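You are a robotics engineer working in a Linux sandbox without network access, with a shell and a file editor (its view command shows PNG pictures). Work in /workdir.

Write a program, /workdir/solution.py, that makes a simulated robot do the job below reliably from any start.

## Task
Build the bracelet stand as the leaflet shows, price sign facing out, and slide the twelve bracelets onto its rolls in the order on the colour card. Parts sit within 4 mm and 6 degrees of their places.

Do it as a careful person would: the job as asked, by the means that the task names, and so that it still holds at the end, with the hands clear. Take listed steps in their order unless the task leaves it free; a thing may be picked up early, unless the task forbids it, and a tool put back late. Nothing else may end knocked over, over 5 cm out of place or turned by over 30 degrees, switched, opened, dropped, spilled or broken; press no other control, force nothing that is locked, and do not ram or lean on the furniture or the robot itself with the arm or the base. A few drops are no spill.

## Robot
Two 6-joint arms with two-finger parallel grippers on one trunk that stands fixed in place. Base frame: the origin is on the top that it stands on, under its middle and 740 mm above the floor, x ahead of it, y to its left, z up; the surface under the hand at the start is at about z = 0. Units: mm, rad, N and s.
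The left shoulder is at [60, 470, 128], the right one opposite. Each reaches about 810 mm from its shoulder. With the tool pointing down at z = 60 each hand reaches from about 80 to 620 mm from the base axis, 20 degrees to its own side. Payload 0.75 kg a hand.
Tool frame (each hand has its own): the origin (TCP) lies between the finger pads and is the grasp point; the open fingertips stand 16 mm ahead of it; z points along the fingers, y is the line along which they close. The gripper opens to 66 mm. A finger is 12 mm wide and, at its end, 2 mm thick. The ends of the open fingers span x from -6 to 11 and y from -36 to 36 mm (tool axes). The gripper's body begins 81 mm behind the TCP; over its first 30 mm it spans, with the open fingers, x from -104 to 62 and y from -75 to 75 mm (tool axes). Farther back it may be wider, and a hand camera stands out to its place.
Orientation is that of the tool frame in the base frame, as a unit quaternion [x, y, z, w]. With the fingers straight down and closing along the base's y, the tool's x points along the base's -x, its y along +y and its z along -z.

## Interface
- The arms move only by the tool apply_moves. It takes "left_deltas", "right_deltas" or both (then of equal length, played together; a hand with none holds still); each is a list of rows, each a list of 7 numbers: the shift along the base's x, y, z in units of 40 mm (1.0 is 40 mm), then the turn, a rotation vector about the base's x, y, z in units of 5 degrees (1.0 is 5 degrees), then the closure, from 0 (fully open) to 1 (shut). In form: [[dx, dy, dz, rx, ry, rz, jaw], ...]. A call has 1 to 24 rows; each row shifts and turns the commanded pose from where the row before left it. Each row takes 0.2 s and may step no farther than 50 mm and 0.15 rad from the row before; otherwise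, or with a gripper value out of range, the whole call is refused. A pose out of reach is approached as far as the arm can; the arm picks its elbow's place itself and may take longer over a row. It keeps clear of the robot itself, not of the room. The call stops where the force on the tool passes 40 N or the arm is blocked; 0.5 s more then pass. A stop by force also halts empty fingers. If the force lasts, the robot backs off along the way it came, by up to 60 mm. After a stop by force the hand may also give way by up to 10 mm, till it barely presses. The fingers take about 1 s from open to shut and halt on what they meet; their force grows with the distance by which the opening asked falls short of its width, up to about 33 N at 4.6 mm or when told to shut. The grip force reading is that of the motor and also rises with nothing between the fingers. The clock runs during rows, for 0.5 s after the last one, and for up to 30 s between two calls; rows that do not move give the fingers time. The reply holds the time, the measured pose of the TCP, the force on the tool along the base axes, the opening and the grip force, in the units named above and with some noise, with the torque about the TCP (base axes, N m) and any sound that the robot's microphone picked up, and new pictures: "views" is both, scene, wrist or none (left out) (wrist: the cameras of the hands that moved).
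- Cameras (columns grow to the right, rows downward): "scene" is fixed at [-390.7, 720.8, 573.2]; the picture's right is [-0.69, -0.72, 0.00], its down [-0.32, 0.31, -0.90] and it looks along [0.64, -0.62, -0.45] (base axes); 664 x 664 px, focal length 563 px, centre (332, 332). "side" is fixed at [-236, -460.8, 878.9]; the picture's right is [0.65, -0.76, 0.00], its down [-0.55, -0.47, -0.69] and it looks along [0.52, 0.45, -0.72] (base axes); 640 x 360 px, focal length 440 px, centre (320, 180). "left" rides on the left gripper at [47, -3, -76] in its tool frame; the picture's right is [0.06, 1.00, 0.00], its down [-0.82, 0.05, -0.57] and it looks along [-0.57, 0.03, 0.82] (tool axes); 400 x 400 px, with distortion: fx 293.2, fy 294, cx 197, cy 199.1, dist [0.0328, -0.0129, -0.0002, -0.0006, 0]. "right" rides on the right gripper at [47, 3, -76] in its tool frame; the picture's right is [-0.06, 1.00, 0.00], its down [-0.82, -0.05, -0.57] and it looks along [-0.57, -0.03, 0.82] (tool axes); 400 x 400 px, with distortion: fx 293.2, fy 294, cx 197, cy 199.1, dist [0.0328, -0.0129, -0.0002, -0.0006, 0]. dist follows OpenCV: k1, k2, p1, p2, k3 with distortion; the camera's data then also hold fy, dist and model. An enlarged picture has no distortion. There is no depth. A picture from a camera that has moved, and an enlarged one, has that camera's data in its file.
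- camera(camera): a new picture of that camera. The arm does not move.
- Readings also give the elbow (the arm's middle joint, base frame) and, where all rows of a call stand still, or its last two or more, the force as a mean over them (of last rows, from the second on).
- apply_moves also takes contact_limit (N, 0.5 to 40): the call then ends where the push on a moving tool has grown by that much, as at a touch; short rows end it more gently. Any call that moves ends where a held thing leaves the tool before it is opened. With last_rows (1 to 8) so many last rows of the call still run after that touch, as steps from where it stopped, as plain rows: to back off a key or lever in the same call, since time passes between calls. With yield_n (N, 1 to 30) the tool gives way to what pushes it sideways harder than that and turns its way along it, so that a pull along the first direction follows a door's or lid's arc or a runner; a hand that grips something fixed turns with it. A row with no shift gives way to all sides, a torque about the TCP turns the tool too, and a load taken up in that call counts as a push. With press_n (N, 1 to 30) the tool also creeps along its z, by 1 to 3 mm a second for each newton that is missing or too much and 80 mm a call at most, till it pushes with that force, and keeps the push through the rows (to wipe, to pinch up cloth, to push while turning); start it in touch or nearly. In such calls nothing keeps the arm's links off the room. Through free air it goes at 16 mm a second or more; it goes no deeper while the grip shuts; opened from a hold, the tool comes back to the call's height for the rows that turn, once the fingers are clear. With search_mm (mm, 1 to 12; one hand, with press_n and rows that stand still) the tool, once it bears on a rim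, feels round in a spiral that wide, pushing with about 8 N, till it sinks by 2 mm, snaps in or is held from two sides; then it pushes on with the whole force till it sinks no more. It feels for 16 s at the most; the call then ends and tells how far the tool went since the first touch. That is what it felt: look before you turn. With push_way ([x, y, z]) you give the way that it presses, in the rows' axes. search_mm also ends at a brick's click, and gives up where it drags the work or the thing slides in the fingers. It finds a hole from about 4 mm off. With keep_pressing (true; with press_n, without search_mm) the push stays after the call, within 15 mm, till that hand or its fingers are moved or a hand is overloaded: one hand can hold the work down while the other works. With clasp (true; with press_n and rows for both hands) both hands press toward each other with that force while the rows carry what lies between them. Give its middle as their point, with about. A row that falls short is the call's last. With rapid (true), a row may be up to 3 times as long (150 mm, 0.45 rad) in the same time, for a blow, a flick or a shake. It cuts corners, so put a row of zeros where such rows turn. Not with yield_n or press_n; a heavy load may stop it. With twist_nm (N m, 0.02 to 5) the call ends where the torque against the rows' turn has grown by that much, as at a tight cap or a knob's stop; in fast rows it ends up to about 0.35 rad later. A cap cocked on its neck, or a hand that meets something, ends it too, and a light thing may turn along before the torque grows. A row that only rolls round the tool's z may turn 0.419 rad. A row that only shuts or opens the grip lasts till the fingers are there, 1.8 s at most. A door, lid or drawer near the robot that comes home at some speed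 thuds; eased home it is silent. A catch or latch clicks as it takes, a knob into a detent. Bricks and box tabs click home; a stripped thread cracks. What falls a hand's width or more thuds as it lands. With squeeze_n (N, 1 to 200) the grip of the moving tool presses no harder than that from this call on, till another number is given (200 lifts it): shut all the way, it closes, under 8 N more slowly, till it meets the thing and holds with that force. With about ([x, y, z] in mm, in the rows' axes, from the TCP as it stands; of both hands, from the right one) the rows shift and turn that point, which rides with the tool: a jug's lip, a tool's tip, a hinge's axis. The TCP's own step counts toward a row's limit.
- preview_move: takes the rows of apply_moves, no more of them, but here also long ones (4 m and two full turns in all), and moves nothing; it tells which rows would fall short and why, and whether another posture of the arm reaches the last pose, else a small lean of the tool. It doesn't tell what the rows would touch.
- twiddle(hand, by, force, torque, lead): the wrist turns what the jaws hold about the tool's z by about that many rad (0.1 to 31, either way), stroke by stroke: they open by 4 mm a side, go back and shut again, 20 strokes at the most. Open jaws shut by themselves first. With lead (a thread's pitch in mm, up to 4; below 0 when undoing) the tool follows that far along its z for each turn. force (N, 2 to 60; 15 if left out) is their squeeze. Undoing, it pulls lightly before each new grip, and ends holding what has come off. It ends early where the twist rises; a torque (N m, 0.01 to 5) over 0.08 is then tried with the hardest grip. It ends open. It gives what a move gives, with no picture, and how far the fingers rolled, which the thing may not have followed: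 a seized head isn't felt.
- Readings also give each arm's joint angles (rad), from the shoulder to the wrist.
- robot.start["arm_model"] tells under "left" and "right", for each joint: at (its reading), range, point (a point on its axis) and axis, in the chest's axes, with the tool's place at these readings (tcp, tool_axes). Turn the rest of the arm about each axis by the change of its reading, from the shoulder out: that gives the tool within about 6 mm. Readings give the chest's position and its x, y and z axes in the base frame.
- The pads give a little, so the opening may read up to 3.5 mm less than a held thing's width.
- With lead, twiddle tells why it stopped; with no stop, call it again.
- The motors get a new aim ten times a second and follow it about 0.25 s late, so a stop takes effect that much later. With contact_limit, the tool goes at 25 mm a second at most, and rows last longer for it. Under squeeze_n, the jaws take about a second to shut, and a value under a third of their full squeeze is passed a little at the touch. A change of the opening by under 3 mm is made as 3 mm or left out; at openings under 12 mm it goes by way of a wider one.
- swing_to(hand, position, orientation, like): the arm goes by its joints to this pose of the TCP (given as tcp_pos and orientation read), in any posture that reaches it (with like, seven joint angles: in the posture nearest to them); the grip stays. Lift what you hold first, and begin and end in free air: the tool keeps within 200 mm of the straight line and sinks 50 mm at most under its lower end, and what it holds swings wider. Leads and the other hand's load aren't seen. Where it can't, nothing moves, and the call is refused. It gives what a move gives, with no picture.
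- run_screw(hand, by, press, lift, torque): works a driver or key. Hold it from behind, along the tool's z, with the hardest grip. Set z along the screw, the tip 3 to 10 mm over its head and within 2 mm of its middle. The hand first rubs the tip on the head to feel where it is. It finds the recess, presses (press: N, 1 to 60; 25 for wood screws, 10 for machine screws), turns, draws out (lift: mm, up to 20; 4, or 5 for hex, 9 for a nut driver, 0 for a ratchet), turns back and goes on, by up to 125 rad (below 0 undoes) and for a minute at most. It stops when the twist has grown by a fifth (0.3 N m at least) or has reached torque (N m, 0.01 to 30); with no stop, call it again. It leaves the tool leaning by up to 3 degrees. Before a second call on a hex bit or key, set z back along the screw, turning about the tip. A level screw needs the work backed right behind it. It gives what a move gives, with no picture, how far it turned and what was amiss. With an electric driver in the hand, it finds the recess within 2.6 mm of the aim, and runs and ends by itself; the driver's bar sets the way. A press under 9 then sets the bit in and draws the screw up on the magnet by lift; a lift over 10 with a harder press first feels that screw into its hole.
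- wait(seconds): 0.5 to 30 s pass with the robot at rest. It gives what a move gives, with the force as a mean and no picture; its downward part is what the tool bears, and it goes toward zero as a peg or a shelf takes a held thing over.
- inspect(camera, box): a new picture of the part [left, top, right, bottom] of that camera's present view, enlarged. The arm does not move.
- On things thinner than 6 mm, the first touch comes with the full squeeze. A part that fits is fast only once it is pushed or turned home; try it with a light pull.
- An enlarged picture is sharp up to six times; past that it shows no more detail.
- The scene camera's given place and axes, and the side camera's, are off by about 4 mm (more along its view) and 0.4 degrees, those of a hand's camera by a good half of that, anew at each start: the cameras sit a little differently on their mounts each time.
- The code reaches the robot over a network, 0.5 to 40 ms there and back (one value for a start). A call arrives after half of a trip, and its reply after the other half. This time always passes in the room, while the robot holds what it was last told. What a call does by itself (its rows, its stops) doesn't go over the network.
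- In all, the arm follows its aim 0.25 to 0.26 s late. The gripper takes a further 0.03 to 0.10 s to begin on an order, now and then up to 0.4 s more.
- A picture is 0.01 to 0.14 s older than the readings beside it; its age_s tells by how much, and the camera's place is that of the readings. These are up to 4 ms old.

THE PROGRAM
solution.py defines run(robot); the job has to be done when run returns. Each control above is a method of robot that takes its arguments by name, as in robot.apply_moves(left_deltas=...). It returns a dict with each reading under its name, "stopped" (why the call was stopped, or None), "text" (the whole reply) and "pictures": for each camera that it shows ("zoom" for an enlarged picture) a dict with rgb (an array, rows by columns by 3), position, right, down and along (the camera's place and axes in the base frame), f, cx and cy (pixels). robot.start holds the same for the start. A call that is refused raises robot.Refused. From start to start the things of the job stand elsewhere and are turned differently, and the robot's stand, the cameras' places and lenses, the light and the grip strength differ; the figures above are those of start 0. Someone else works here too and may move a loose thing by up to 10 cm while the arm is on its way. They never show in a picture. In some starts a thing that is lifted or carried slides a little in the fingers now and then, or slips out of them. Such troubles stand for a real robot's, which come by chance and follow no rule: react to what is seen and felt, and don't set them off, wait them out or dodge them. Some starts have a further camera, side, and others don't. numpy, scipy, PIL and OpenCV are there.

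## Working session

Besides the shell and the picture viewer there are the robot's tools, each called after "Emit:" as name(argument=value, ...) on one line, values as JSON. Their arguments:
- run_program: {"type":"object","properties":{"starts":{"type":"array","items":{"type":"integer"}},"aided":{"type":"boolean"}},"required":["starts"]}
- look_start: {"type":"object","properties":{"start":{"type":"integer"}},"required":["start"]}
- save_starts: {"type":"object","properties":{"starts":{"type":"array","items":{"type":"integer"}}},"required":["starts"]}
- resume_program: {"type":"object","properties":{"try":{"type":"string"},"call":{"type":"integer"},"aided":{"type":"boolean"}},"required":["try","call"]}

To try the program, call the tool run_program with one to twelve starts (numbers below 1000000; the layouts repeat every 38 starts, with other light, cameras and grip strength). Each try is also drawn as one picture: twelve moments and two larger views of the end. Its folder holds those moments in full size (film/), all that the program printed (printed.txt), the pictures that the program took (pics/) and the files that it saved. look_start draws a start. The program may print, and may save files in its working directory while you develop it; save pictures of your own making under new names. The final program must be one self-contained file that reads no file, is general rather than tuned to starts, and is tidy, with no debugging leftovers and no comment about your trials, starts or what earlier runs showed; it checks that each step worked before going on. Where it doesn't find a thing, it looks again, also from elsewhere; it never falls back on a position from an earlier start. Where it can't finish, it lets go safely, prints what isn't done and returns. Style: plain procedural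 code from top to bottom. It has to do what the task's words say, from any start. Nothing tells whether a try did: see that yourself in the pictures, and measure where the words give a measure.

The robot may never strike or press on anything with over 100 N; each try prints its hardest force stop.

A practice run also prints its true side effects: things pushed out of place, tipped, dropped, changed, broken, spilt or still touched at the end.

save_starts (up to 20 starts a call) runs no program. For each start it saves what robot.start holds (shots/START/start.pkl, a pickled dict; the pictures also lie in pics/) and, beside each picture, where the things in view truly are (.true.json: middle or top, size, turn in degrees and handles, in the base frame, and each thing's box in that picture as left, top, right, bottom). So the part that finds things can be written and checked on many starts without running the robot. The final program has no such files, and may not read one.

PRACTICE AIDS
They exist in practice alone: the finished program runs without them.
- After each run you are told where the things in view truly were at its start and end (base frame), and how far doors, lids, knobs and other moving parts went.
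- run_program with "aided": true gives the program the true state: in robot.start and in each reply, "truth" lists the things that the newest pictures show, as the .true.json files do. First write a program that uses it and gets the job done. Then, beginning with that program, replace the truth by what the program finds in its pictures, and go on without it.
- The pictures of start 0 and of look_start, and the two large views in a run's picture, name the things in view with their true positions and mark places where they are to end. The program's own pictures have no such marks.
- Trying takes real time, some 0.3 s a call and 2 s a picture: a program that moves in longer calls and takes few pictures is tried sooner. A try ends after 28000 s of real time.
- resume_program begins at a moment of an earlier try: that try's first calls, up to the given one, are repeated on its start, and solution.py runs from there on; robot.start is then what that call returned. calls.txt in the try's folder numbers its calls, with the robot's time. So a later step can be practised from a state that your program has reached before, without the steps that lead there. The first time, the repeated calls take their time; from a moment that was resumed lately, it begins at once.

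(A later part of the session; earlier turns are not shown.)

```bash
cd /workdir; cat src/f_motion.py src/g_survey.py src/h_grasp.py
```

```text
# ---------------------------------------------------------------- moving

WALL, SIDE_WALLS = 690, 660
LIMITS = {'floor': 0, 'wall': WALL}


def call(control, **arguments):
    reply = getattr(ROBOT, control)(**arguments)
    READINGS.update({name: value for name, value in reply.items() if name.startswith(HANDS)})
    for thing in THINGS:
        if thing['hand']:
            thing['pose'] = tool_pose(thing['hand']) @ thing['grip']
    return reply


def held_by(hand):
    return next((thing for thing in THINGS if thing['hand'] == hand), None)


def clearance(hand, q, in_hand, things, mind_other=True):
    """For each row of joint angles, the least distance of the arm from things, table, wall and other arm."""
    centres, radii = arm_balls(hand, q, in_hand)
    x, y, z = np.moveaxis(centres, -1, 0)
    room = np.min([z - LIMITS['floor'], LIMITS['wall'] - x, SIDE_WALLS - np.abs(y)], 0) - radii
    for thing in things:
        near = ((centres - thing['pose'][:3, 3]) ** 2).sum(-1) < (radius_of(thing['kind']) + radii + 30) ** 2
        if near.any():
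            room[near] = np.minimum(room[near], distance_to(thing, centres[near]) - np.broadcast_to(radii, near.shape)[near])
    if mind_other:
        theirs, their_radii = present_balls(other(hand))
        mine, big = radii > 9, their_radii > 9
        apart = cdist(centres[:, mine].reshape(-1, 3), theirs[big]) - their_radii[big]
        room[:, mine] = np.minimum(room[:, mine], apart.min(1).reshape(len(q), -1) - radii[mine] - 15)
    return room.min(1).clip(max=30)


def carried_balls(hand):
    """The gripper's balls and points on what it holds."""
    balls, thing = hand_balls(gap(hand)), held_by(hand)
    for form, centre, half, _ in PARTS[thing['kind']] if thing else ():
        corners = corners_of(form, centre, half)
        points = apply(thing['grip'], np.vstack([corners, (corners + np.roll(corners, 1, 0)) / 2, (corners + centre) / 2]))
        balls = np.vstack([balls, np.c_[points, np.zeros(len(points))]])
    return balls


def leg(hand, start, end, pace=1.0):
    """Joint angles for each row of a move that is straight in the joints and eases in and out."""
    poses = forward(hand, np.linspace(start, end, 21))
    steps = difference(poses[:-1], poses[1:])
    longest = max(norm(steps[:, :3], axis=1).max() / 44, norm(steps[:, 3:], axis=1).max() / 0.13)
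    share = np.linspace(0, 1, int(20 * longest * 1.35 / pace) + 2)[1:]
    return start + np.outer(share - 0.35 * np.sin(2 * np.pi * share) / (2 * np.pi), end - start)


def route(hand, goal, margin=22):
    """A path in joint angles that keeps clear of everything, or None. Trees of free legs grow from both ends."""
    balls, things = carried_balls(hand), all_but(held_by(hand))
    ends = np.array([joints(hand), goal])
    tools, tight = forward(hand, ends), clearance(hand, ends, balls, things)

    def is_clear(a, b):
        path = np.vstack([a, leg(hand, a, b, 0.4)])
        away = cdist(forward(hand, path)[:, :3, 3], tools[:, :3, 3]) + 30 * cdist(path, ends)
        return (clearance(hand, path, balls, things) >= np.minimum((tight - 2 + 0.15 * away).min(1), margin)).all()

    trees = [[[end]] for end in ends]
    for attempt in range(500):
        own, far = trees[attempt % 2], trees[1 - attempt % 2]
        branch = own[-1 if attempt < 10 else RANDOM.integers(len(own))]
        if attempt > 0:
            shift = 50 * Z if attempt < 10 else RANDOM.normal(30 * Z, 50)
            step = inverse(hand, frame(shift) @ forward(hand, branch[-1]))
            if attempt >= 10 and attempt % 3 or joint_room(step) < 0 or np.abs(step - branch[-1]).max() > 0.8:
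                step = branch[-1] + RANDOM.uniform(0, 0.6) * (HOME[hand] - branch[-1]) + RANDOM.normal(0, 0.15, 6)
            if joint_room(step) < 0 or not is_clear(branch[-1], step):
                continue
            branch = branch + [step]
            own.append(branch)
        nearest = min(far, key=lambda twig: norm(twig[-1] - branch[-1]) - 0.1 * len(twig))
        if is_clear(branch[-1], nearest[-1]):
            stops, legs = (branch + nearest[::-1])[::-1 if attempt % 2 else 1], []
            while len(stops) > 1:
                k = next(k for k in range(len(stops) - 1, 0, -1) if k == 1 or is_clear(stops[0], stops[k]))
                legs.append(leg(hand, stops[0], stops[k]))
                stops = stops[k:]
            return np.vstack(legs)
    return None


def play(paths, rest=0, in_touch=False, **options):
    """Sends the hands along paths of joint angles; tells whether they got to the end.

    In free air the rows count from where a hand is read to be, in touch from where it was last aimed.
    Each joint is aimed ahead by its trail while it moves, and is relieved of that at the end.
    """
    rows, count = {}, max(len(path) + 2 * bool(len(path)) for path in paths.values()) + rest
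    for hand, path in paths.items():
        stops = np.vstack([AIM[hand] if in_touch else joints(hand), np.reshape(path, (-1, 6))])
        AIM[hand] = stops[-1] if len(path) else AIM.get(hand)
        aims = stops + TRAIL * np.clip(np.diff(stops, axis=0, prepend=stops[:1]) / 0.0007, -1, 1)
        poses = forward(hand, np.vstack([aims, aims[-1], [stops[-1]] * count])[:count + 1] - JOINT_ERROR[hand])
        steps = difference(poses[:-1], poses[1:]) / np.repeat([40, 5 * DEG], 3)
        rows[hand + '_deltas'] = np.c_[steps.round(6), np.full(count, JAW[hand])].tolist()
    for first in range(0, count, 24):
        reply = call('apply_moves', **{name: part[first:first + 24] for name, part in rows.items()}, **options)
        if reply['stopped']:
            LOG('stopped:', reply['stopped'])
            return False
    return True


def travel(hand, goal):
    """Moves an arm through free air."""
    path = route(hand, goal)
    if path is None:
        raise Setback('no free way for the %s arm' % hand)
    follow(hand, path)


def follow(hand, path):
    if not play({hand: path}):
        raise Setback('the %s arm was stopped on its way' % hand)


def straight(hand, start, goals, speed):
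    """Joint angles for each row of a move of the tool along straight lines; speed is in mm a row."""
    poses = [forward(hand, start)]
    for goal in goals:
        step = difference(poses[-1], goal)
        count = int(max(norm(step[:3]) / speed, norm(step[3:]) / min(0.06, speed / 150))) + 1
        poses += list(motion_about(poses[-1][:3, 3], np.outer(np.arange(1, count + 1) / count, step)) @ poses[-1])
    path = inverse(hand, np.array(poses))
    if joint_room(path[1:]).min() < -0.14 or np.abs(np.diff(path, axis=0)).max() > 1:
        raise Setback('the %s arm cannot reach' % hand)
    return path[1:]


def move(hand, *goals, speed=20, in_touch=False, **options):
    path = straight(hand, AIM[hand] if in_touch else joints(hand), goals, speed)
    if not play({hand: path}, in_touch=in_touch, **options):
        raise Setback('the %s hand was stopped' % hand)


def ease(hand):
    """Takes the push off a hand that was aimed beyond what it touches."""
    move(hand, tool_pose(hand), speed=8, in_touch=True)


def settle(hand, goal, way, tolerance):
    """Brings the tool to a pose with every joint arriving as it will go on when the tool moves along way."""
    q = inverse(hand, goal)
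    run_up = 0.006 * np.sign(inverse(hand, frame(10 * way) @ goal) - q)
    for _ in range(5):
        play({hand: [q - run_up, q - run_up, q - run_up / 2, q]})
        miss = difference(tool_pose(hand), goal)
        LOG('   settle', miss[:3].round(1), (miss[3:] / DEG).round(1))
        if norm(np.cross(miss[:3], way)) + 0.15 * abs(miss[:3] @ way) + 40 * norm(miss[3:]) < tolerance:
            return


def set_jaw(hand, opening, **options):
    JAW[hand] = float(np.clip(1 - opening / 66, 0, 1))
    if opening == 0 or abs(gap(hand) - opening) > 2:
        play({hand: []}, rest=4, **options)


def view_from(hand, camera):
    """What is needed to tell which points a hand's camera would show from a pose."""
    view = {'pose': camera, 'f': 293, 'centre': np.array([198, 199]), 'hand': hand, 'gap': gap(hand),
            'rgb': np.empty((400, 400, 0)), 'balls': present_balls(other(hand))}
    return dict(view, free=free_pixels(view))


def look(hand, points=None):
    """A picture from a hand's camera; with points, an enlarged one of the part that holds them."""
    if points is None:
        return develop(hand, call('camera', camera=hand)['pictures'][hand])
    pixels = project(view_from(hand, tool_pose(hand) @ CAMERA_MOUNT[hand]), points)[0].clip(0, 399)
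    half = int(np.clip(np.ptp(pixels, axis=0).max() / 2 + 15, 50, 199))
    left, top = (np.clip((pixels.min(0) + pixels.max(0)) / 2, half, 399 - half) - half).astype(int).tolist()
    return develop(hand, call('inspect', camera=hand, box=[left, top, left + 2 * half, top + 2 * half])['pictures']['zoom'])


def camera_poses(target, distance, heading, pitch, roll):
    """Poses of a camera that looks at a target; pitch counts down from level, and roll 0 has the sky at the bottom."""
    heading, pitch, roll, distance = np.broadcast_arrays(heading, pitch, roll, distance)
    return (frame(target) @ turn(Z, heading) @ turn(Y, 90 * DEG + pitch) @ turn(Z, 90 * DEG + roll)
            @ frame(-np.multiply.outer(distance, Z)))


def survey_joints(hand, bearing, out, pitch, height):
    """The posture in which the camera hangs at a height, out from the shoulder, and looks outward and down."""
    heading = bearing * DEG * (1 if hand == 'right' else -1)
    tool = turn(Z, heading) @ turn(Y, (125 + pitch) * DEG)
    place = SHOULDER[hand] * (1, 1, 0) + (out * np.cos(heading), out * np.sin(heading), height)
    return inverse(hand, frame(place) @ tool @ frame(-CAMERA_MOUNT[hand][:3, 3]))


HOME = {hand: survey_joints(hand, 0, 190, 62, 380) for hand in HANDS}


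def go_home(hand):
    if np.abs(joints(hand) - HOME[hand]).max() > 0.15:
        travel(hand, HOME[hand])


def viewpoints(hand, target, distances, pitches):
    """Postures, clear of everything, from which the camera has a target in the free half of its view."""
    grid = np.meshgrid(distances, np.arange(0, 360, 20) * DEG, np.array(pitches) * DEG, np.arange(0, 360, 45) * DEG)
    cameras = camera_poses(target, *[axis.ravel() for axis in grid]) @ turn(X, -10 * DEG)
    q = inverse(hand, cameras @ inv(CAMERA_MOUNT[hand]))
    able = (joint_room(q) > 0.1) & (np.abs(q[:, 3]) < 2)
    q, cameras = q[able], cameras[able]
    clear = clearance(hand, q, carried_balls(hand), all_but(held_by(hand))) > 24 if len(q) else []
    return q[clear], cameras[clear]


# ---------------------------------------------------------------- getting to know the table

# Bearing toward the middle, distance out, pitch and height of the views over the table.
SURVEYS = ([(68, 250, 72, 350), (48, 170, 72, 350), (20, 170, 72, 350), (-12, 170, 72, 350),
            (-3, 340, 62, 350), (22, 340, 62, 350), (45, 340, 62, 350)],
           [(58, 330, 76, 340), (85, 230, 72, 350), (35, 140, 78, 330), (0, 140, 78, 330), (-22, 170, 72, 350),
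            (8, 410, 70, 350), (34, 410, 70, 350)])
STOCK = ([('card', None), ('leaflet', None), ('full holder', None)] + [('roll', None), ('rack', None)] * 2
         + [('bracelet', colour) for colour in COLOURS] * 2 + [('sign', None)])


def survey(views):
    """Pictures of the table from both hands, high above everything on it."""
    pictures = []
    for hand in HANDS if len(THINGS) > 3 else ():
        go_home(hand)
        set_jaw(hand, 66)
    for view in views:
        play({hand: leg(hand, joints(hand), survey_joints(hand, *view)) for hand in HANDS})
        pictures += [look(hand) for hand in HANDS]
    play({hand: leg(hand, joints(hand), HOME[hand]) for hand in HANDS})
    return pictures


def base_views(hand, centre, count):
    """Pictures of the base from postures that differ as much as they can."""
    postures, pictures = viewpoints(hand, centre, (290, 380), (45, 60, 75, 88))[0], []
    chosen = [HOME[hand]]
    for _ in range(min(count, len(postures))):
        chosen.append(postures[cdist(postures, chosen, 'seuclidean', V=[0.3, 0.5, 0.5, 1, 0.5, 3]).min(1).argmax()])
    for q in sorted(chosen[1:], key=lambda q: q[5]):
        if route(hand, q) is not None:
            travel(hand, q)
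            pictures.append(look(hand))
    go_home(hand)
    return pictures


def get_bearings():
    """Calibrates cameras and arms, and finds the base. Gives the pictures taken."""
    add_thing('trunk', LYING)
    for hand in HANDS:
        add_thing('foot', frame(SHOULDER[hand] * (1, 1, 0) + 10 * Z) @ LYING)
    play({hand: leg(hand, joints(hand), joints(hand) + (0, -0.2, 0.05, 0, 0, 0)) for hand in HANDS})
    pictures = survey(SURVEYS[0])
    for hand in HANDS:
        own = [picture for picture in pictures if picture['hand'] == hand]
        measure_table_tint(hand, own)
        calibrate_mount(hand, own[:4])
    for picture in pictures:
        picture['pose'] = forward(picture['hand'], picture['joints']) @ CAMERA_MOUNT[picture['hand']]
        picture['free'] = free_pixels(picture)
    pose = calibrate_joints(pictures)
    LIMITS.update(floor=175, wall=620)
    for hand in HANDS:
        pictures += base_views(hand, pose[:3, 3], 6)
    LIMITS.update(floor=0, wall=WALL)
    add_thing('base', calibrate_joints(pictures))
    return pictures


def take_stock(pictures):
    """Finds the things on the table, and looks again from elsewhere for those that it misses."""
    missing = list(STOCK)
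    for views in ((), SURVEYS[1], SURVEYS[0]):
        pictures += survey(views)
        for kind, colour in list(missing):
            pose = find_leaflet(pictures) if kind == 'leaflet' else find(kind, pictures, colour)
            LOG('found', kind, colour, None if pose is None else pose[:3, 3].round())
            if pose is not None:
                missing.remove((kind, colour))
                for part, place in IN_HOLDER.items() if kind == 'full holder' else [(kind, (0, 0, 0))]:
                    add_thing(part, pose @ frame(place), colour)
        if all(kind == 'rack' for kind, _ in missing):
            return
    print('Not found:', ', '.join(name_of({'kind': kind, 'colour': colour}) for kind, colour in missing))


# ---------------------------------------------------------------- choosing a grasp

STAND_OFF = 60
LIFT = 45 * Z


def grasp(point, closing, pointing, tilt, depth, width, dislike=0.0):
    """A way to hold a thing: the tool's pose in the thing's frame, tilted about the line of closing."""
    pose = frame(point)
    pose[:3, :3] = np.c_[np.cross(closing, pointing), closing, pointing]
    return {'pose': pose @ turn(Y, tilt * DEG) @ frame((-2.5, 0, -depth)), 'width': width, 'dislike': dislike}


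def post_grasps(heights):
    return [grasp(height * Z, Y, -Z, tilt, 4, 22, abs(abs(tilt) - 35) / 40 + rank * 0.3)
            for rank, height in enumerate(heights) for tilt in (0, 20, -20, 35, -35, 50, -50, 65, -65, 80, -80)]


GRASPS = {
    'short post': post_grasps((5, 18)),
    'tall post': post_grasps((5, 30, 55)),
    'roll': [grasp(2 * Z, Y, -Z, tilt, 4, 42, abs(tilt) / 45) for tilt in range(-45, 46, 15)]
    + [grasp(x * X, (0, np.cos(spin), np.sin(spin)), (0, np.sin(spin), -np.cos(spin)), tilt, 8, 36, 2 + abs(tilt) / 200)
       for x in (-30, 30) for tilt in (-45, -25, 0, 25, 45) for spin in np.arange(16) * 22.5 * DEG],
    'bracelet': [grasp(3.5 * np.cos(tilt * DEG) * X, Y, -X, tilt, 9, 55, abs(abs(tilt) - 25) / 45 + (tilt > 0) * 0.7)
                 for tilt in range(-90, 91, 15)]
    + [grasp(4 * X + 26 * Y, Y, -X, tilt, 10, 3, 4) for tilt in (-40, -20, 0, 20, 40)],
    'sign': [grasp(14 * Z, side * X, -Z, tilt, 11, 60, abs(tilt) / 90) for side in (-1, 1) for tilt in range(-60, 61, 15)]
    + [grasp(12 * Z, side * Y, -Z, tilt, 8, 16, 1) for side in (-1, 1) for tilt in (-45, -20, 0, 20, 45)],
}
# The turns after which a thing looks and fits as before.
QUARTERS = turn(Z, np.arange(4) * 90 * DEG)
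SPINS = turn(X, np.arange(24) * 15 * DEG)
SYMMETRY = {'short post': QUARTERS, 'tall post': QUARTERS, 'roll': QUARTERS[::2], 'sign': QUARTERS[:1],
            'bracelet': np.concatenate([SPINS, QUARTERS[2] @ SPINS])}


def opening_for(width):
    return min(66, width + 20)


def padded_balls(opening):
    """The gripper's balls, grown by how far each strays when the hand is tilted to right what it holds."""
    balls = hand_balls(opening)
    balls[:, 3] += 0.06 * (norm(balls[:, :3], axis=1) - 40).clip(0)
    return balls


def effort(hand, tools, width, carry, things):
    """How awkward it is to grip or let go at tool poses; the load comes or goes along carry."""
    cost = np.full(len(tools), np.inf)
    shares = np.array([0, 0.25, 0.6, 1])[:, None, None]
    empty, loaded = (inverse(hand, ways) for ways in (tools @ frame(-STAND_OFF * shares * Z), frame(shares * carry) @ tools))
    both = np.concatenate([empty, loaded])
    room = joint_room(both).min(0)
    able = (room > 0) & (np.ptp(both, axis=0).max(1) < 1.3)
    if able.any():
        clear = np.minimum(*[clearance(hand, q[:, able].reshape(-1, 6), padded_balls(opening), things, False).reshape(4, -1).min(0)
                             for q, opening in ((empty, opening_for(width)), (loaded, width + 4))])
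        q = empty[0, able]
        cost[able] = (np.where(clear > 0.5, 4 / (clear.clip(0.5) + 1), np.inf) + 5 * (0.45 - room[able]).clip(0)
                      + 0.15 * np.abs(q[:, 3]) + 0.1 * np.abs(q[:, 5]))
    return cost


def fits(kind, option):
    """Whether nothing but the pads touches a thing that is held in this way."""
    balls = hand_balls(option['width'] + 4)
    return (distance_to({'kind': kind, 'pose': inv(option['pose'])}, balls[:, :3]) > balls[:, 3]).all()


def best_grasp(hand, thing, lift, place, carry):
    """The cheapest way for a hand to take a thing and bring it to a place: its cost and the grasp."""
    turns, best = SYMMETRY[thing['kind']], (np.inf, None)
    others = all_but(thing, held_by(hand))
    for option in sorted(GRASPS[thing['kind']], key=lambda option: option['dislike']):
        if option['dislike'] > best[0] or not fits(thing['kind'], option):
            continue
        taking = effort(hand, thing['pose'] @ turns @ option['pose'], option['width'], lift, others)
        cost = option['dislike'] + taking.min()
        if cost < best[0]:
            cost += effort(hand, place @ turns @ option['pose'], option['width'], carry, others).min()
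        if cost < best[0]:
            best = cost, dict(option, pose=turns[taking.argmin()] @ option['pose'])
    return best
```

```bash
cd /workdir; cat src/i_watch.py src/j_handle.py
```

```text
# ---------------------------------------------------------------- keeping track of things

ON_TABLE = (10, 10, 1, 0.5, 0.5, 5)
# What tells a thing's sides apart: the turns that leave its outline as it is, points on its mark and beside
# it, the way they face, and how much brighter the mark is.
MARKS = {'sign': (np.array([np.eye(4), *turn(np.eye(3), np.pi)]), [(x, -8, 12) for x in range(-20, 21, 4)],
                  [(x, -8, -10) for x in range(-20, 21, 4)], -Y, 1),
         'roll': (turn(X, np.arange(4) * 90 * DEG), [(x, y, -21) for x in (-4, 0, 4) for y in (-4, 0, 4)],
                  [(x, y, -21) for x in (-4, 0, 4) for y in (-14, 14)], -Z, -1)}


def the(kind):
    return next(thing for thing in THINGS if thing['kind'] == kind)


def name_of(thing):
    return ' '.join(filter(None, (thing['colour'], thing['kind'])))


def points_in(thing):
    spots = paint_spots(thing['kind'], thing['colour'])
    return apply(thing['pose'], np.vstack([cloud for name, cloud in spots.items() if name != 'bare']))


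def set_pose(thing, pose):
    if thing['kind'] == 'base':
        for part in THINGS:
            part['pose'] = pose @ inv(thing['pose']) @ part['pose'] if part['fitted'] else part['pose']
    thing['pose'] = pose
    if thing['hand']:
        thing['grip'] = inv(tool_pose(thing['hand'])) @ pose


def refit(thing, pictures, spread, guesses=None):
    """Corrects a thing's pose if the pictures show its edges and its paint near it, or near one of the guesses."""
    best, others = (0.6, None, None), all_but(thing)
    for guess in [thing['pose']] if guesses is None else guesses:
        motion, share, doubt = align([dict(thing, pose=guess)], pictures, spread, others)
        points, values = points_in(dict(thing, pose=motion @ guess)), [0]
        for picture in pictures:
            own = np.max([paint(picture, name) for name in paints_of(thing)], 0)
            values += list(pixel_values(own, project(picture, points)[0])[in_sight(picture, points, others)])
        LOG('   refit', name_of(thing), difference(guess, motion @ guess) / np.repeat([1, DEG], 3), 'share %.2f paint %.2f doubt %.2f' % (share, np.mean(values), doubt))
        if share > best[0] and (np.mean(values) > 0.45 or thing['kind'] == 'holder'):
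            best = share, motion @ guess, doubt
    if best[1] is not None:
        set_pose(thing, best[1])
        thing['doubt'] = best[2]
    return best[1] is not None


def steady(picture, things):
    """The picture with its camera's pose corrected so that it shows the things where they are known to be."""
    for reach in (5, 12):
        motion, share, doubt = align(things, [picture], (reach, reach, reach, 1.5, 1.5, reach / 3), all_but(*things))
        LOG('   camera', difference(things[0]['pose'], motion @ things[0]['pose']) / np.repeat([1, DEG], 3), 'share %.2f doubt %.2f' % (share, doubt))
        if share > 0.65:
            return dict(picture, pose=inv(motion) @ picture['pose'])
    SHOW(picture, 'unsteady')
    the('base')['lost'] = True
    raise Setback('the stand is not where it was')


def orient(thing, pictures):
    """Turns a thing's pose so that its mark is on the side that shows it. Tells whether no other side could have it."""
    turns, mark, beside, facing, brighter = MARKS[thing['kind']]
    votes = np.zeros(len(turns))
    for k, pose in enumerate(thing['pose'] @ turns):
        for picture in pictures:
            points = [apply(pose, cloud) for cloud in (mark, beside)]
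            seen = [in_sight(picture, cloud, all_but(thing)) for cloud in points]
            if unit(picture['pose'][:3, 3] - pose[:3, 3]) @ pose[:3, :3] @ facing > 0.25 and min(map(np.mean, seen)) > 0.4:
                light = [np.median(pixel_values(picture['rgb'][..., 1], project(picture, cloud[shown])[0])) + 5
                         for cloud, shown in zip(points, seen)]
                votes[k] += np.clip(brighter * np.log(light[0] / light[1]) - 0.35, -0.35, 0.35)
    LOG('   orient', votes)
    set_pose(thing, thing['pose'] @ turns[votes.argmax()])
    return votes.max() > 0 or (votes < 0).sum() > 1


def view_things(hand, groups, distances, pitches, unlike=()):
    """Takes a hand's camera to where it sees most of each group of points; a group comes with the thing it lies in."""
    target = np.mean([points.mean(0) for points, _ in groups], 0)
    q, cameras = viewpoints(hand, target, distances, pitches)
    cost = 0.06 * norm((q - joints(hand)) * (2, 2, 2, 1, 1, 0.7), axis=1) + norm(cameras[:, :3, 3] - target, axis=1) / 1500
    for picture in unlike:
        alike = unit(cameras[:, :3, 3] - target) @ unit(picture['pose'][:3, 3] - target)
        cost += np.interp(alike, (0.3, 0.8, 0.95), (0, 0.75, 3))
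    view, ranked = view_from(hand, np.eye(4)), []
    for k in np.argsort(cost)[:150]:
        if len(ranked) < 4 or cost[k] < sorted(ranked)[3][0]:
            seen = [in_sight(dict(view, pose=cameras[k]), points, all_but(thing)).mean() for points, thing in groups]
            ranked.append((cost[k] + 1.5 * (1 - min(seen)) + 0.5 * (1 - np.mean(seen)), k))
    for _, k in sorted(ranked)[:4]:
        path = route(hand, q[k])
        if path is not None:
            return follow(hand, path)
    raise Setback('the %s hand finds no place to look from' % hand)


def free_hand(point):
    """The empty hand that is nearer to a point; the other one makes room."""
    hand = min(HANDS, key=lambda hand: norm(SHOULDER[hand] - point) + 1000 * (held_by(hand) is not None))
    go_home(other(hand))
    return hand


def search(thing, guesses=()):
    """Finds a thing that has moved: at the guessed poses, around where it was, or anywhere on the table."""
    print('Looking for the', name_of(thing))
    around, pictures = thing['pose'][:3, 3] * (1, 1, 0) + RANDOM.normal(0, 45, (40, 3)) * (1, 1, 0) + 35 * Z, []
    hand = free_hand(around.mean(0))
    for attempt in range(5):
        if attempt < 3:
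            view_things(hand, [(around, thing)], (300, 360), (50, 65, 80), pictures)
            pictures.append(look(hand))
        else:
            pictures += survey(SURVEYS[attempt - 3])
        SHOW(pictures[-1], 'search')
        if len(guesses) and attempt < 2 and refit(thing, pictures[-1:], (5, 5, 5, 2, 2, 4), guesses):
            break
        if thing['kind'] == 'base':
            poses = [picture['pose'] @ picture['base'][0] for picture in pictures[-14:] if sight_base(picture)[1] > 0.05]
            pose = on_table(place_of(poses[0]), RESTS['base'][0]) if poses else None
        else:
            pose = find(thing['kind'], pictures, thing['colour'], all_but(thing))
        if pose is not None:
            set_pose(thing, pose)
            break
    else:
        raise Setback('the %s is nowhere to be seen' % name_of(thing))
    thing['lost'] = False


def locate(thing, hand):
    """Looks afresh at a loose thing and at what lies around it."""
    go_home(other(hand))
    pictures = []
    for _ in range(3):
        view_things(hand, [(points_in(thing), thing)], (230, 290), (40, 55) if pictures else (55, 70, 82), pictures)
        picture = look(hand)
        pictures.append(picture)
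        for near in all_but(thing) if len(pictures) == 1 else ():
            if near['kind'] in LOOSE and not near['fitted'] and distance_to(near, thing['pose'][None, :3, 3]) < 120:
                if in_sight(picture, points_in(near), all_but(near)).mean() > 0.6 and not refit(near, [picture], ON_TABLE):
                    pose = find(near['kind'], [picture], near['colour'], all_but(near))
                    near['pose'] = near['pose'] if pose is None else pose
        if not refit(thing, [picture], ON_TABLE):
            SHOW(picture, 'missed')
            thing['lost'] = True
            raise Setback('the %s is not where it was' % name_of(thing))
        SHOW(picture, 'locate')
        if thing['kind'] not in MARKS or orient(thing, [picture]):
            return


def measure(hand, things):
    """Measures things on or over the base from two sides or more. Tells whether the pictures show them all."""
    base, pictures = the('base'), []
    groups = [(points_in(thing), thing) for thing in things]
    groups.append((apply(base['pose'], RANDOM.uniform(-1, 1, (30, 3)) * (70, 105, 0) + 16 * Z), None))
    while len(pictures) < 4:
        view_things(hand, groups, (220, 280, 360), (20, 32, 45, 58), pictures)
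        pictures.append(steady(look(hand, np.vstack([points for points, _ in groups])), [base]))
        shown = len(pictures) > 1 and all([refit(thing, pictures, (2, 2, 3, 1.5, 1.5, 3) if thing['hand'] is None
                                                 else (6, 6, 6, 5, 5, 4)) for thing in things])
        if shown and things[-1]['doubt'] < 0.5:
            break
    go_home(hand)
    if shown and things[-1]['kind'] in MARKS:
        orient(things[-1], pictures)
    SHOW(pictures[0], 'measure')
    SHOW(pictures[-1], 'measure')
    return shown


# ---------------------------------------------------------------- taking and letting go

SQUEEZE = {'bracelet': 14}
# Where a hand that is in among things has to go, in a straight line, before it can travel.
WAY_OUT = {}
# Room on the table that the base is going to need.
KEEP_FREE = []


def tool_for(thing, pose):
    """The pose of the tool at which the thing that it holds has a given pose."""
    return pose @ inv(thing['grip'])


def take(hand, thing, option, lift):
    """Looks at a thing from close by, grips it and lifts it."""
    go_home(other(hand))
    set_jaw(hand, opening_for(option['width']))
    travel(hand, inverse(hand, thing['pose'] @ option['pose'] @ frame(-STAND_OFF * Z)))
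    picture, known = look(hand), thing['pose']
    shown = refit(thing, [picture], (4, 4, 3, 1, 1, 3))
    SHOW(picture, 'take')
    seen, thing['pose'] = thing['pose'], known
    if not shown:
        raise Setback('the %s is not where it was' % name_of(thing))
    goal = seen @ option['pose']
    WAY_OUT[hand] = goal @ frame(-STAND_OFF * Z)
    move(hand, goal @ frame(-STAND_OFF / 2 * Z))
    move(hand, goal @ frame(-5 * Z), speed=10)
    if norm(difference(tool_pose(hand), goal)[:3]) > 11:
        raise Setback('the fingers met something beside the %s' % name_of(thing))
    move(hand, goal, speed=5)
    LOG('   at grasp', difference(tool_pose(hand), goal)[:3], 'dislike', option['dislike'])
    set_jaw(hand, 0, squeeze_n=SQUEEZE.get(thing['kind'], 200))
    LOG('   gripped', gap(hand), READINGS[hand + '_gripper_force'])
    if not max(option['width'] - 6, 0.5) < gap(hand) < option['width'] + 2.5:
        set_jaw(hand, opening_for(option['width']))
        raise Setback('the fingers did not close on the %s as they should' % name_of(thing))
    thing.update(hand=hand, fitted=False, width=gap(hand), grip=inv(tool_pose(hand)) @ seen)
    WAY_OUT[hand] = frame(lift) @ tool_pose(hand)
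    leave(hand)


def leave(hand):
    if hand in WAY_OUT:
        move(hand, WAY_OUT.pop(hand), speed=12)


def let_go(thing):
    hand, thing['hand'] = thing['hand'], None
    set_jaw(hand, opening_for(thing['width']))
    WAY_OUT[hand] = tool_pose(hand) @ frame(-STAND_OFF * Z)
    leave(hand)


def recover():
    """Gets the hands out from among the things, and notes what they have lost."""
    for hand in HANDS:
        for action in (lambda: play({hand: []}, rest=4), lambda: leave(hand)):
            thing = held_by(hand)
            try:
                action()
            except Setback:
                pass
            if thing and gap(hand) < max(thing['width'] - 8, 0.5):
                print('The', name_of(thing), 'has slipped out.')
                thing.update(hand=None, lost=True)


def best_plan(things, lift, place, carry):
    """Cost, hand, thing and grasp for bringing one of the things to a place; each hand prefers its own side."""
    plans = []
    for hand in HANDS:
        for thing in things:
            cost, option = best_grasp(hand, thing, lift, place, carry)
            plans.append((min(cost, 99) + norm(thing['pose'][:3, 3] - SHOULDER[hand]) / 100, hand, thing, option))
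    return min(plans, key=lambda plan: plan[0])


def free_spots(thing):
    """Poses on the table, clear of all else, where a thing could be put down; the handier ones first."""
    places = RANDOM.uniform((110, -400, -np.pi), (520, 400, np.pi), (2500, 3))
    rests = PUT_DOWN[thing['kind']]
    poses = on_table(places, rests[RANDOM.integers(len(rests), size=len(places))])
    points = apply(poses, np.vstack([corners_of(*part[:3]) for part in PARTS[thing['kind']]]))
    room = np.min([distance_to(near, points * (1, 1, 0) + 10 * Z).min(1) for near in all_but(thing) + KEEP_FREE], 0)
    order = np.argsort(0.5 * np.abs(places[:, 1]) + 0.3 * norm(places[:, :2] - thing['pose'][:2, 3], axis=1) - 4 * room.clip(max=45))
    return poses[order][room[order] > 18]


def put_down(thing, spot):
    """Lowers a held thing until the table bears it."""
    hand = thing['hand']
    spot = easiest(thing, spot, LIFT)
    WAY_OUT.pop(hand, None)
    travel(hand, inverse(hand, tool_for(thing, frame(LIFT) @ spot)))
    WAY_OUT[hand] = tool_pose(hand)
    for height in (20, 10, *range(7, -12, -2)):
        move(hand, tool_for(thing, frame(height * Z) @ spot), speed=8)
        if height < 10 and thing['pose'][2, 3] - spot[2, 3] - height > 2.5:
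            break
    let_go(thing)
    thing['pose'] = spot


def easiest(thing, place, carry):
    """Of the poses in which a held thing fills a place, the one that suits the arm best."""
    ways = place @ SYMMETRY[thing['kind']]
    costs = effort(thing['hand'], tool_for(thing, ways), thing['width'], carry, all_but(thing))
    return ways[costs.argmin()] if costs.min() < np.inf else None


def shift(thing, lift, *destination):
    """Puts a thing down at a free spot; with a place and a way out, where a hand can take it as that needs."""
    print('Moving the', name_of(thing), 'to a handier spot.')
    home, hand = thing['pose'], thing['hand']
    for spot in free_spots(thing)[:120]:
        plan = None if hand else best_plan([thing], lift, spot, LIFT)
        if easiest(thing, spot, LIFT) is not None if hand else plan[3]:
            thing['pose'] = spot
            usable = not destination or best_plan([thing], LIFT, *destination)[3]
            thing['pose'] = home
            if usable:
                if not hand:
                    take(plan[1], thing, plan[3], lift)
                if easiest(thing, spot, LIFT) is not None:
                    return put_down(thing, spot)
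                raise Setback('the %s lies badly in the hand' % name_of(thing))
    raise Setback('the %s is out of reach' % name_of(thing))


def persist(step, task, complaint):
    """Repeats a step of a task until it tells that the task is done, and starts afresh after each setback."""
    for _ in range(24):
        try:
            if the('base')['lost']:
                search(the('base'))
            if step(task):
                return
        except Setback as setback:
            print('Trying again:', setback)
            recover()
    raise Setback(complaint)
```

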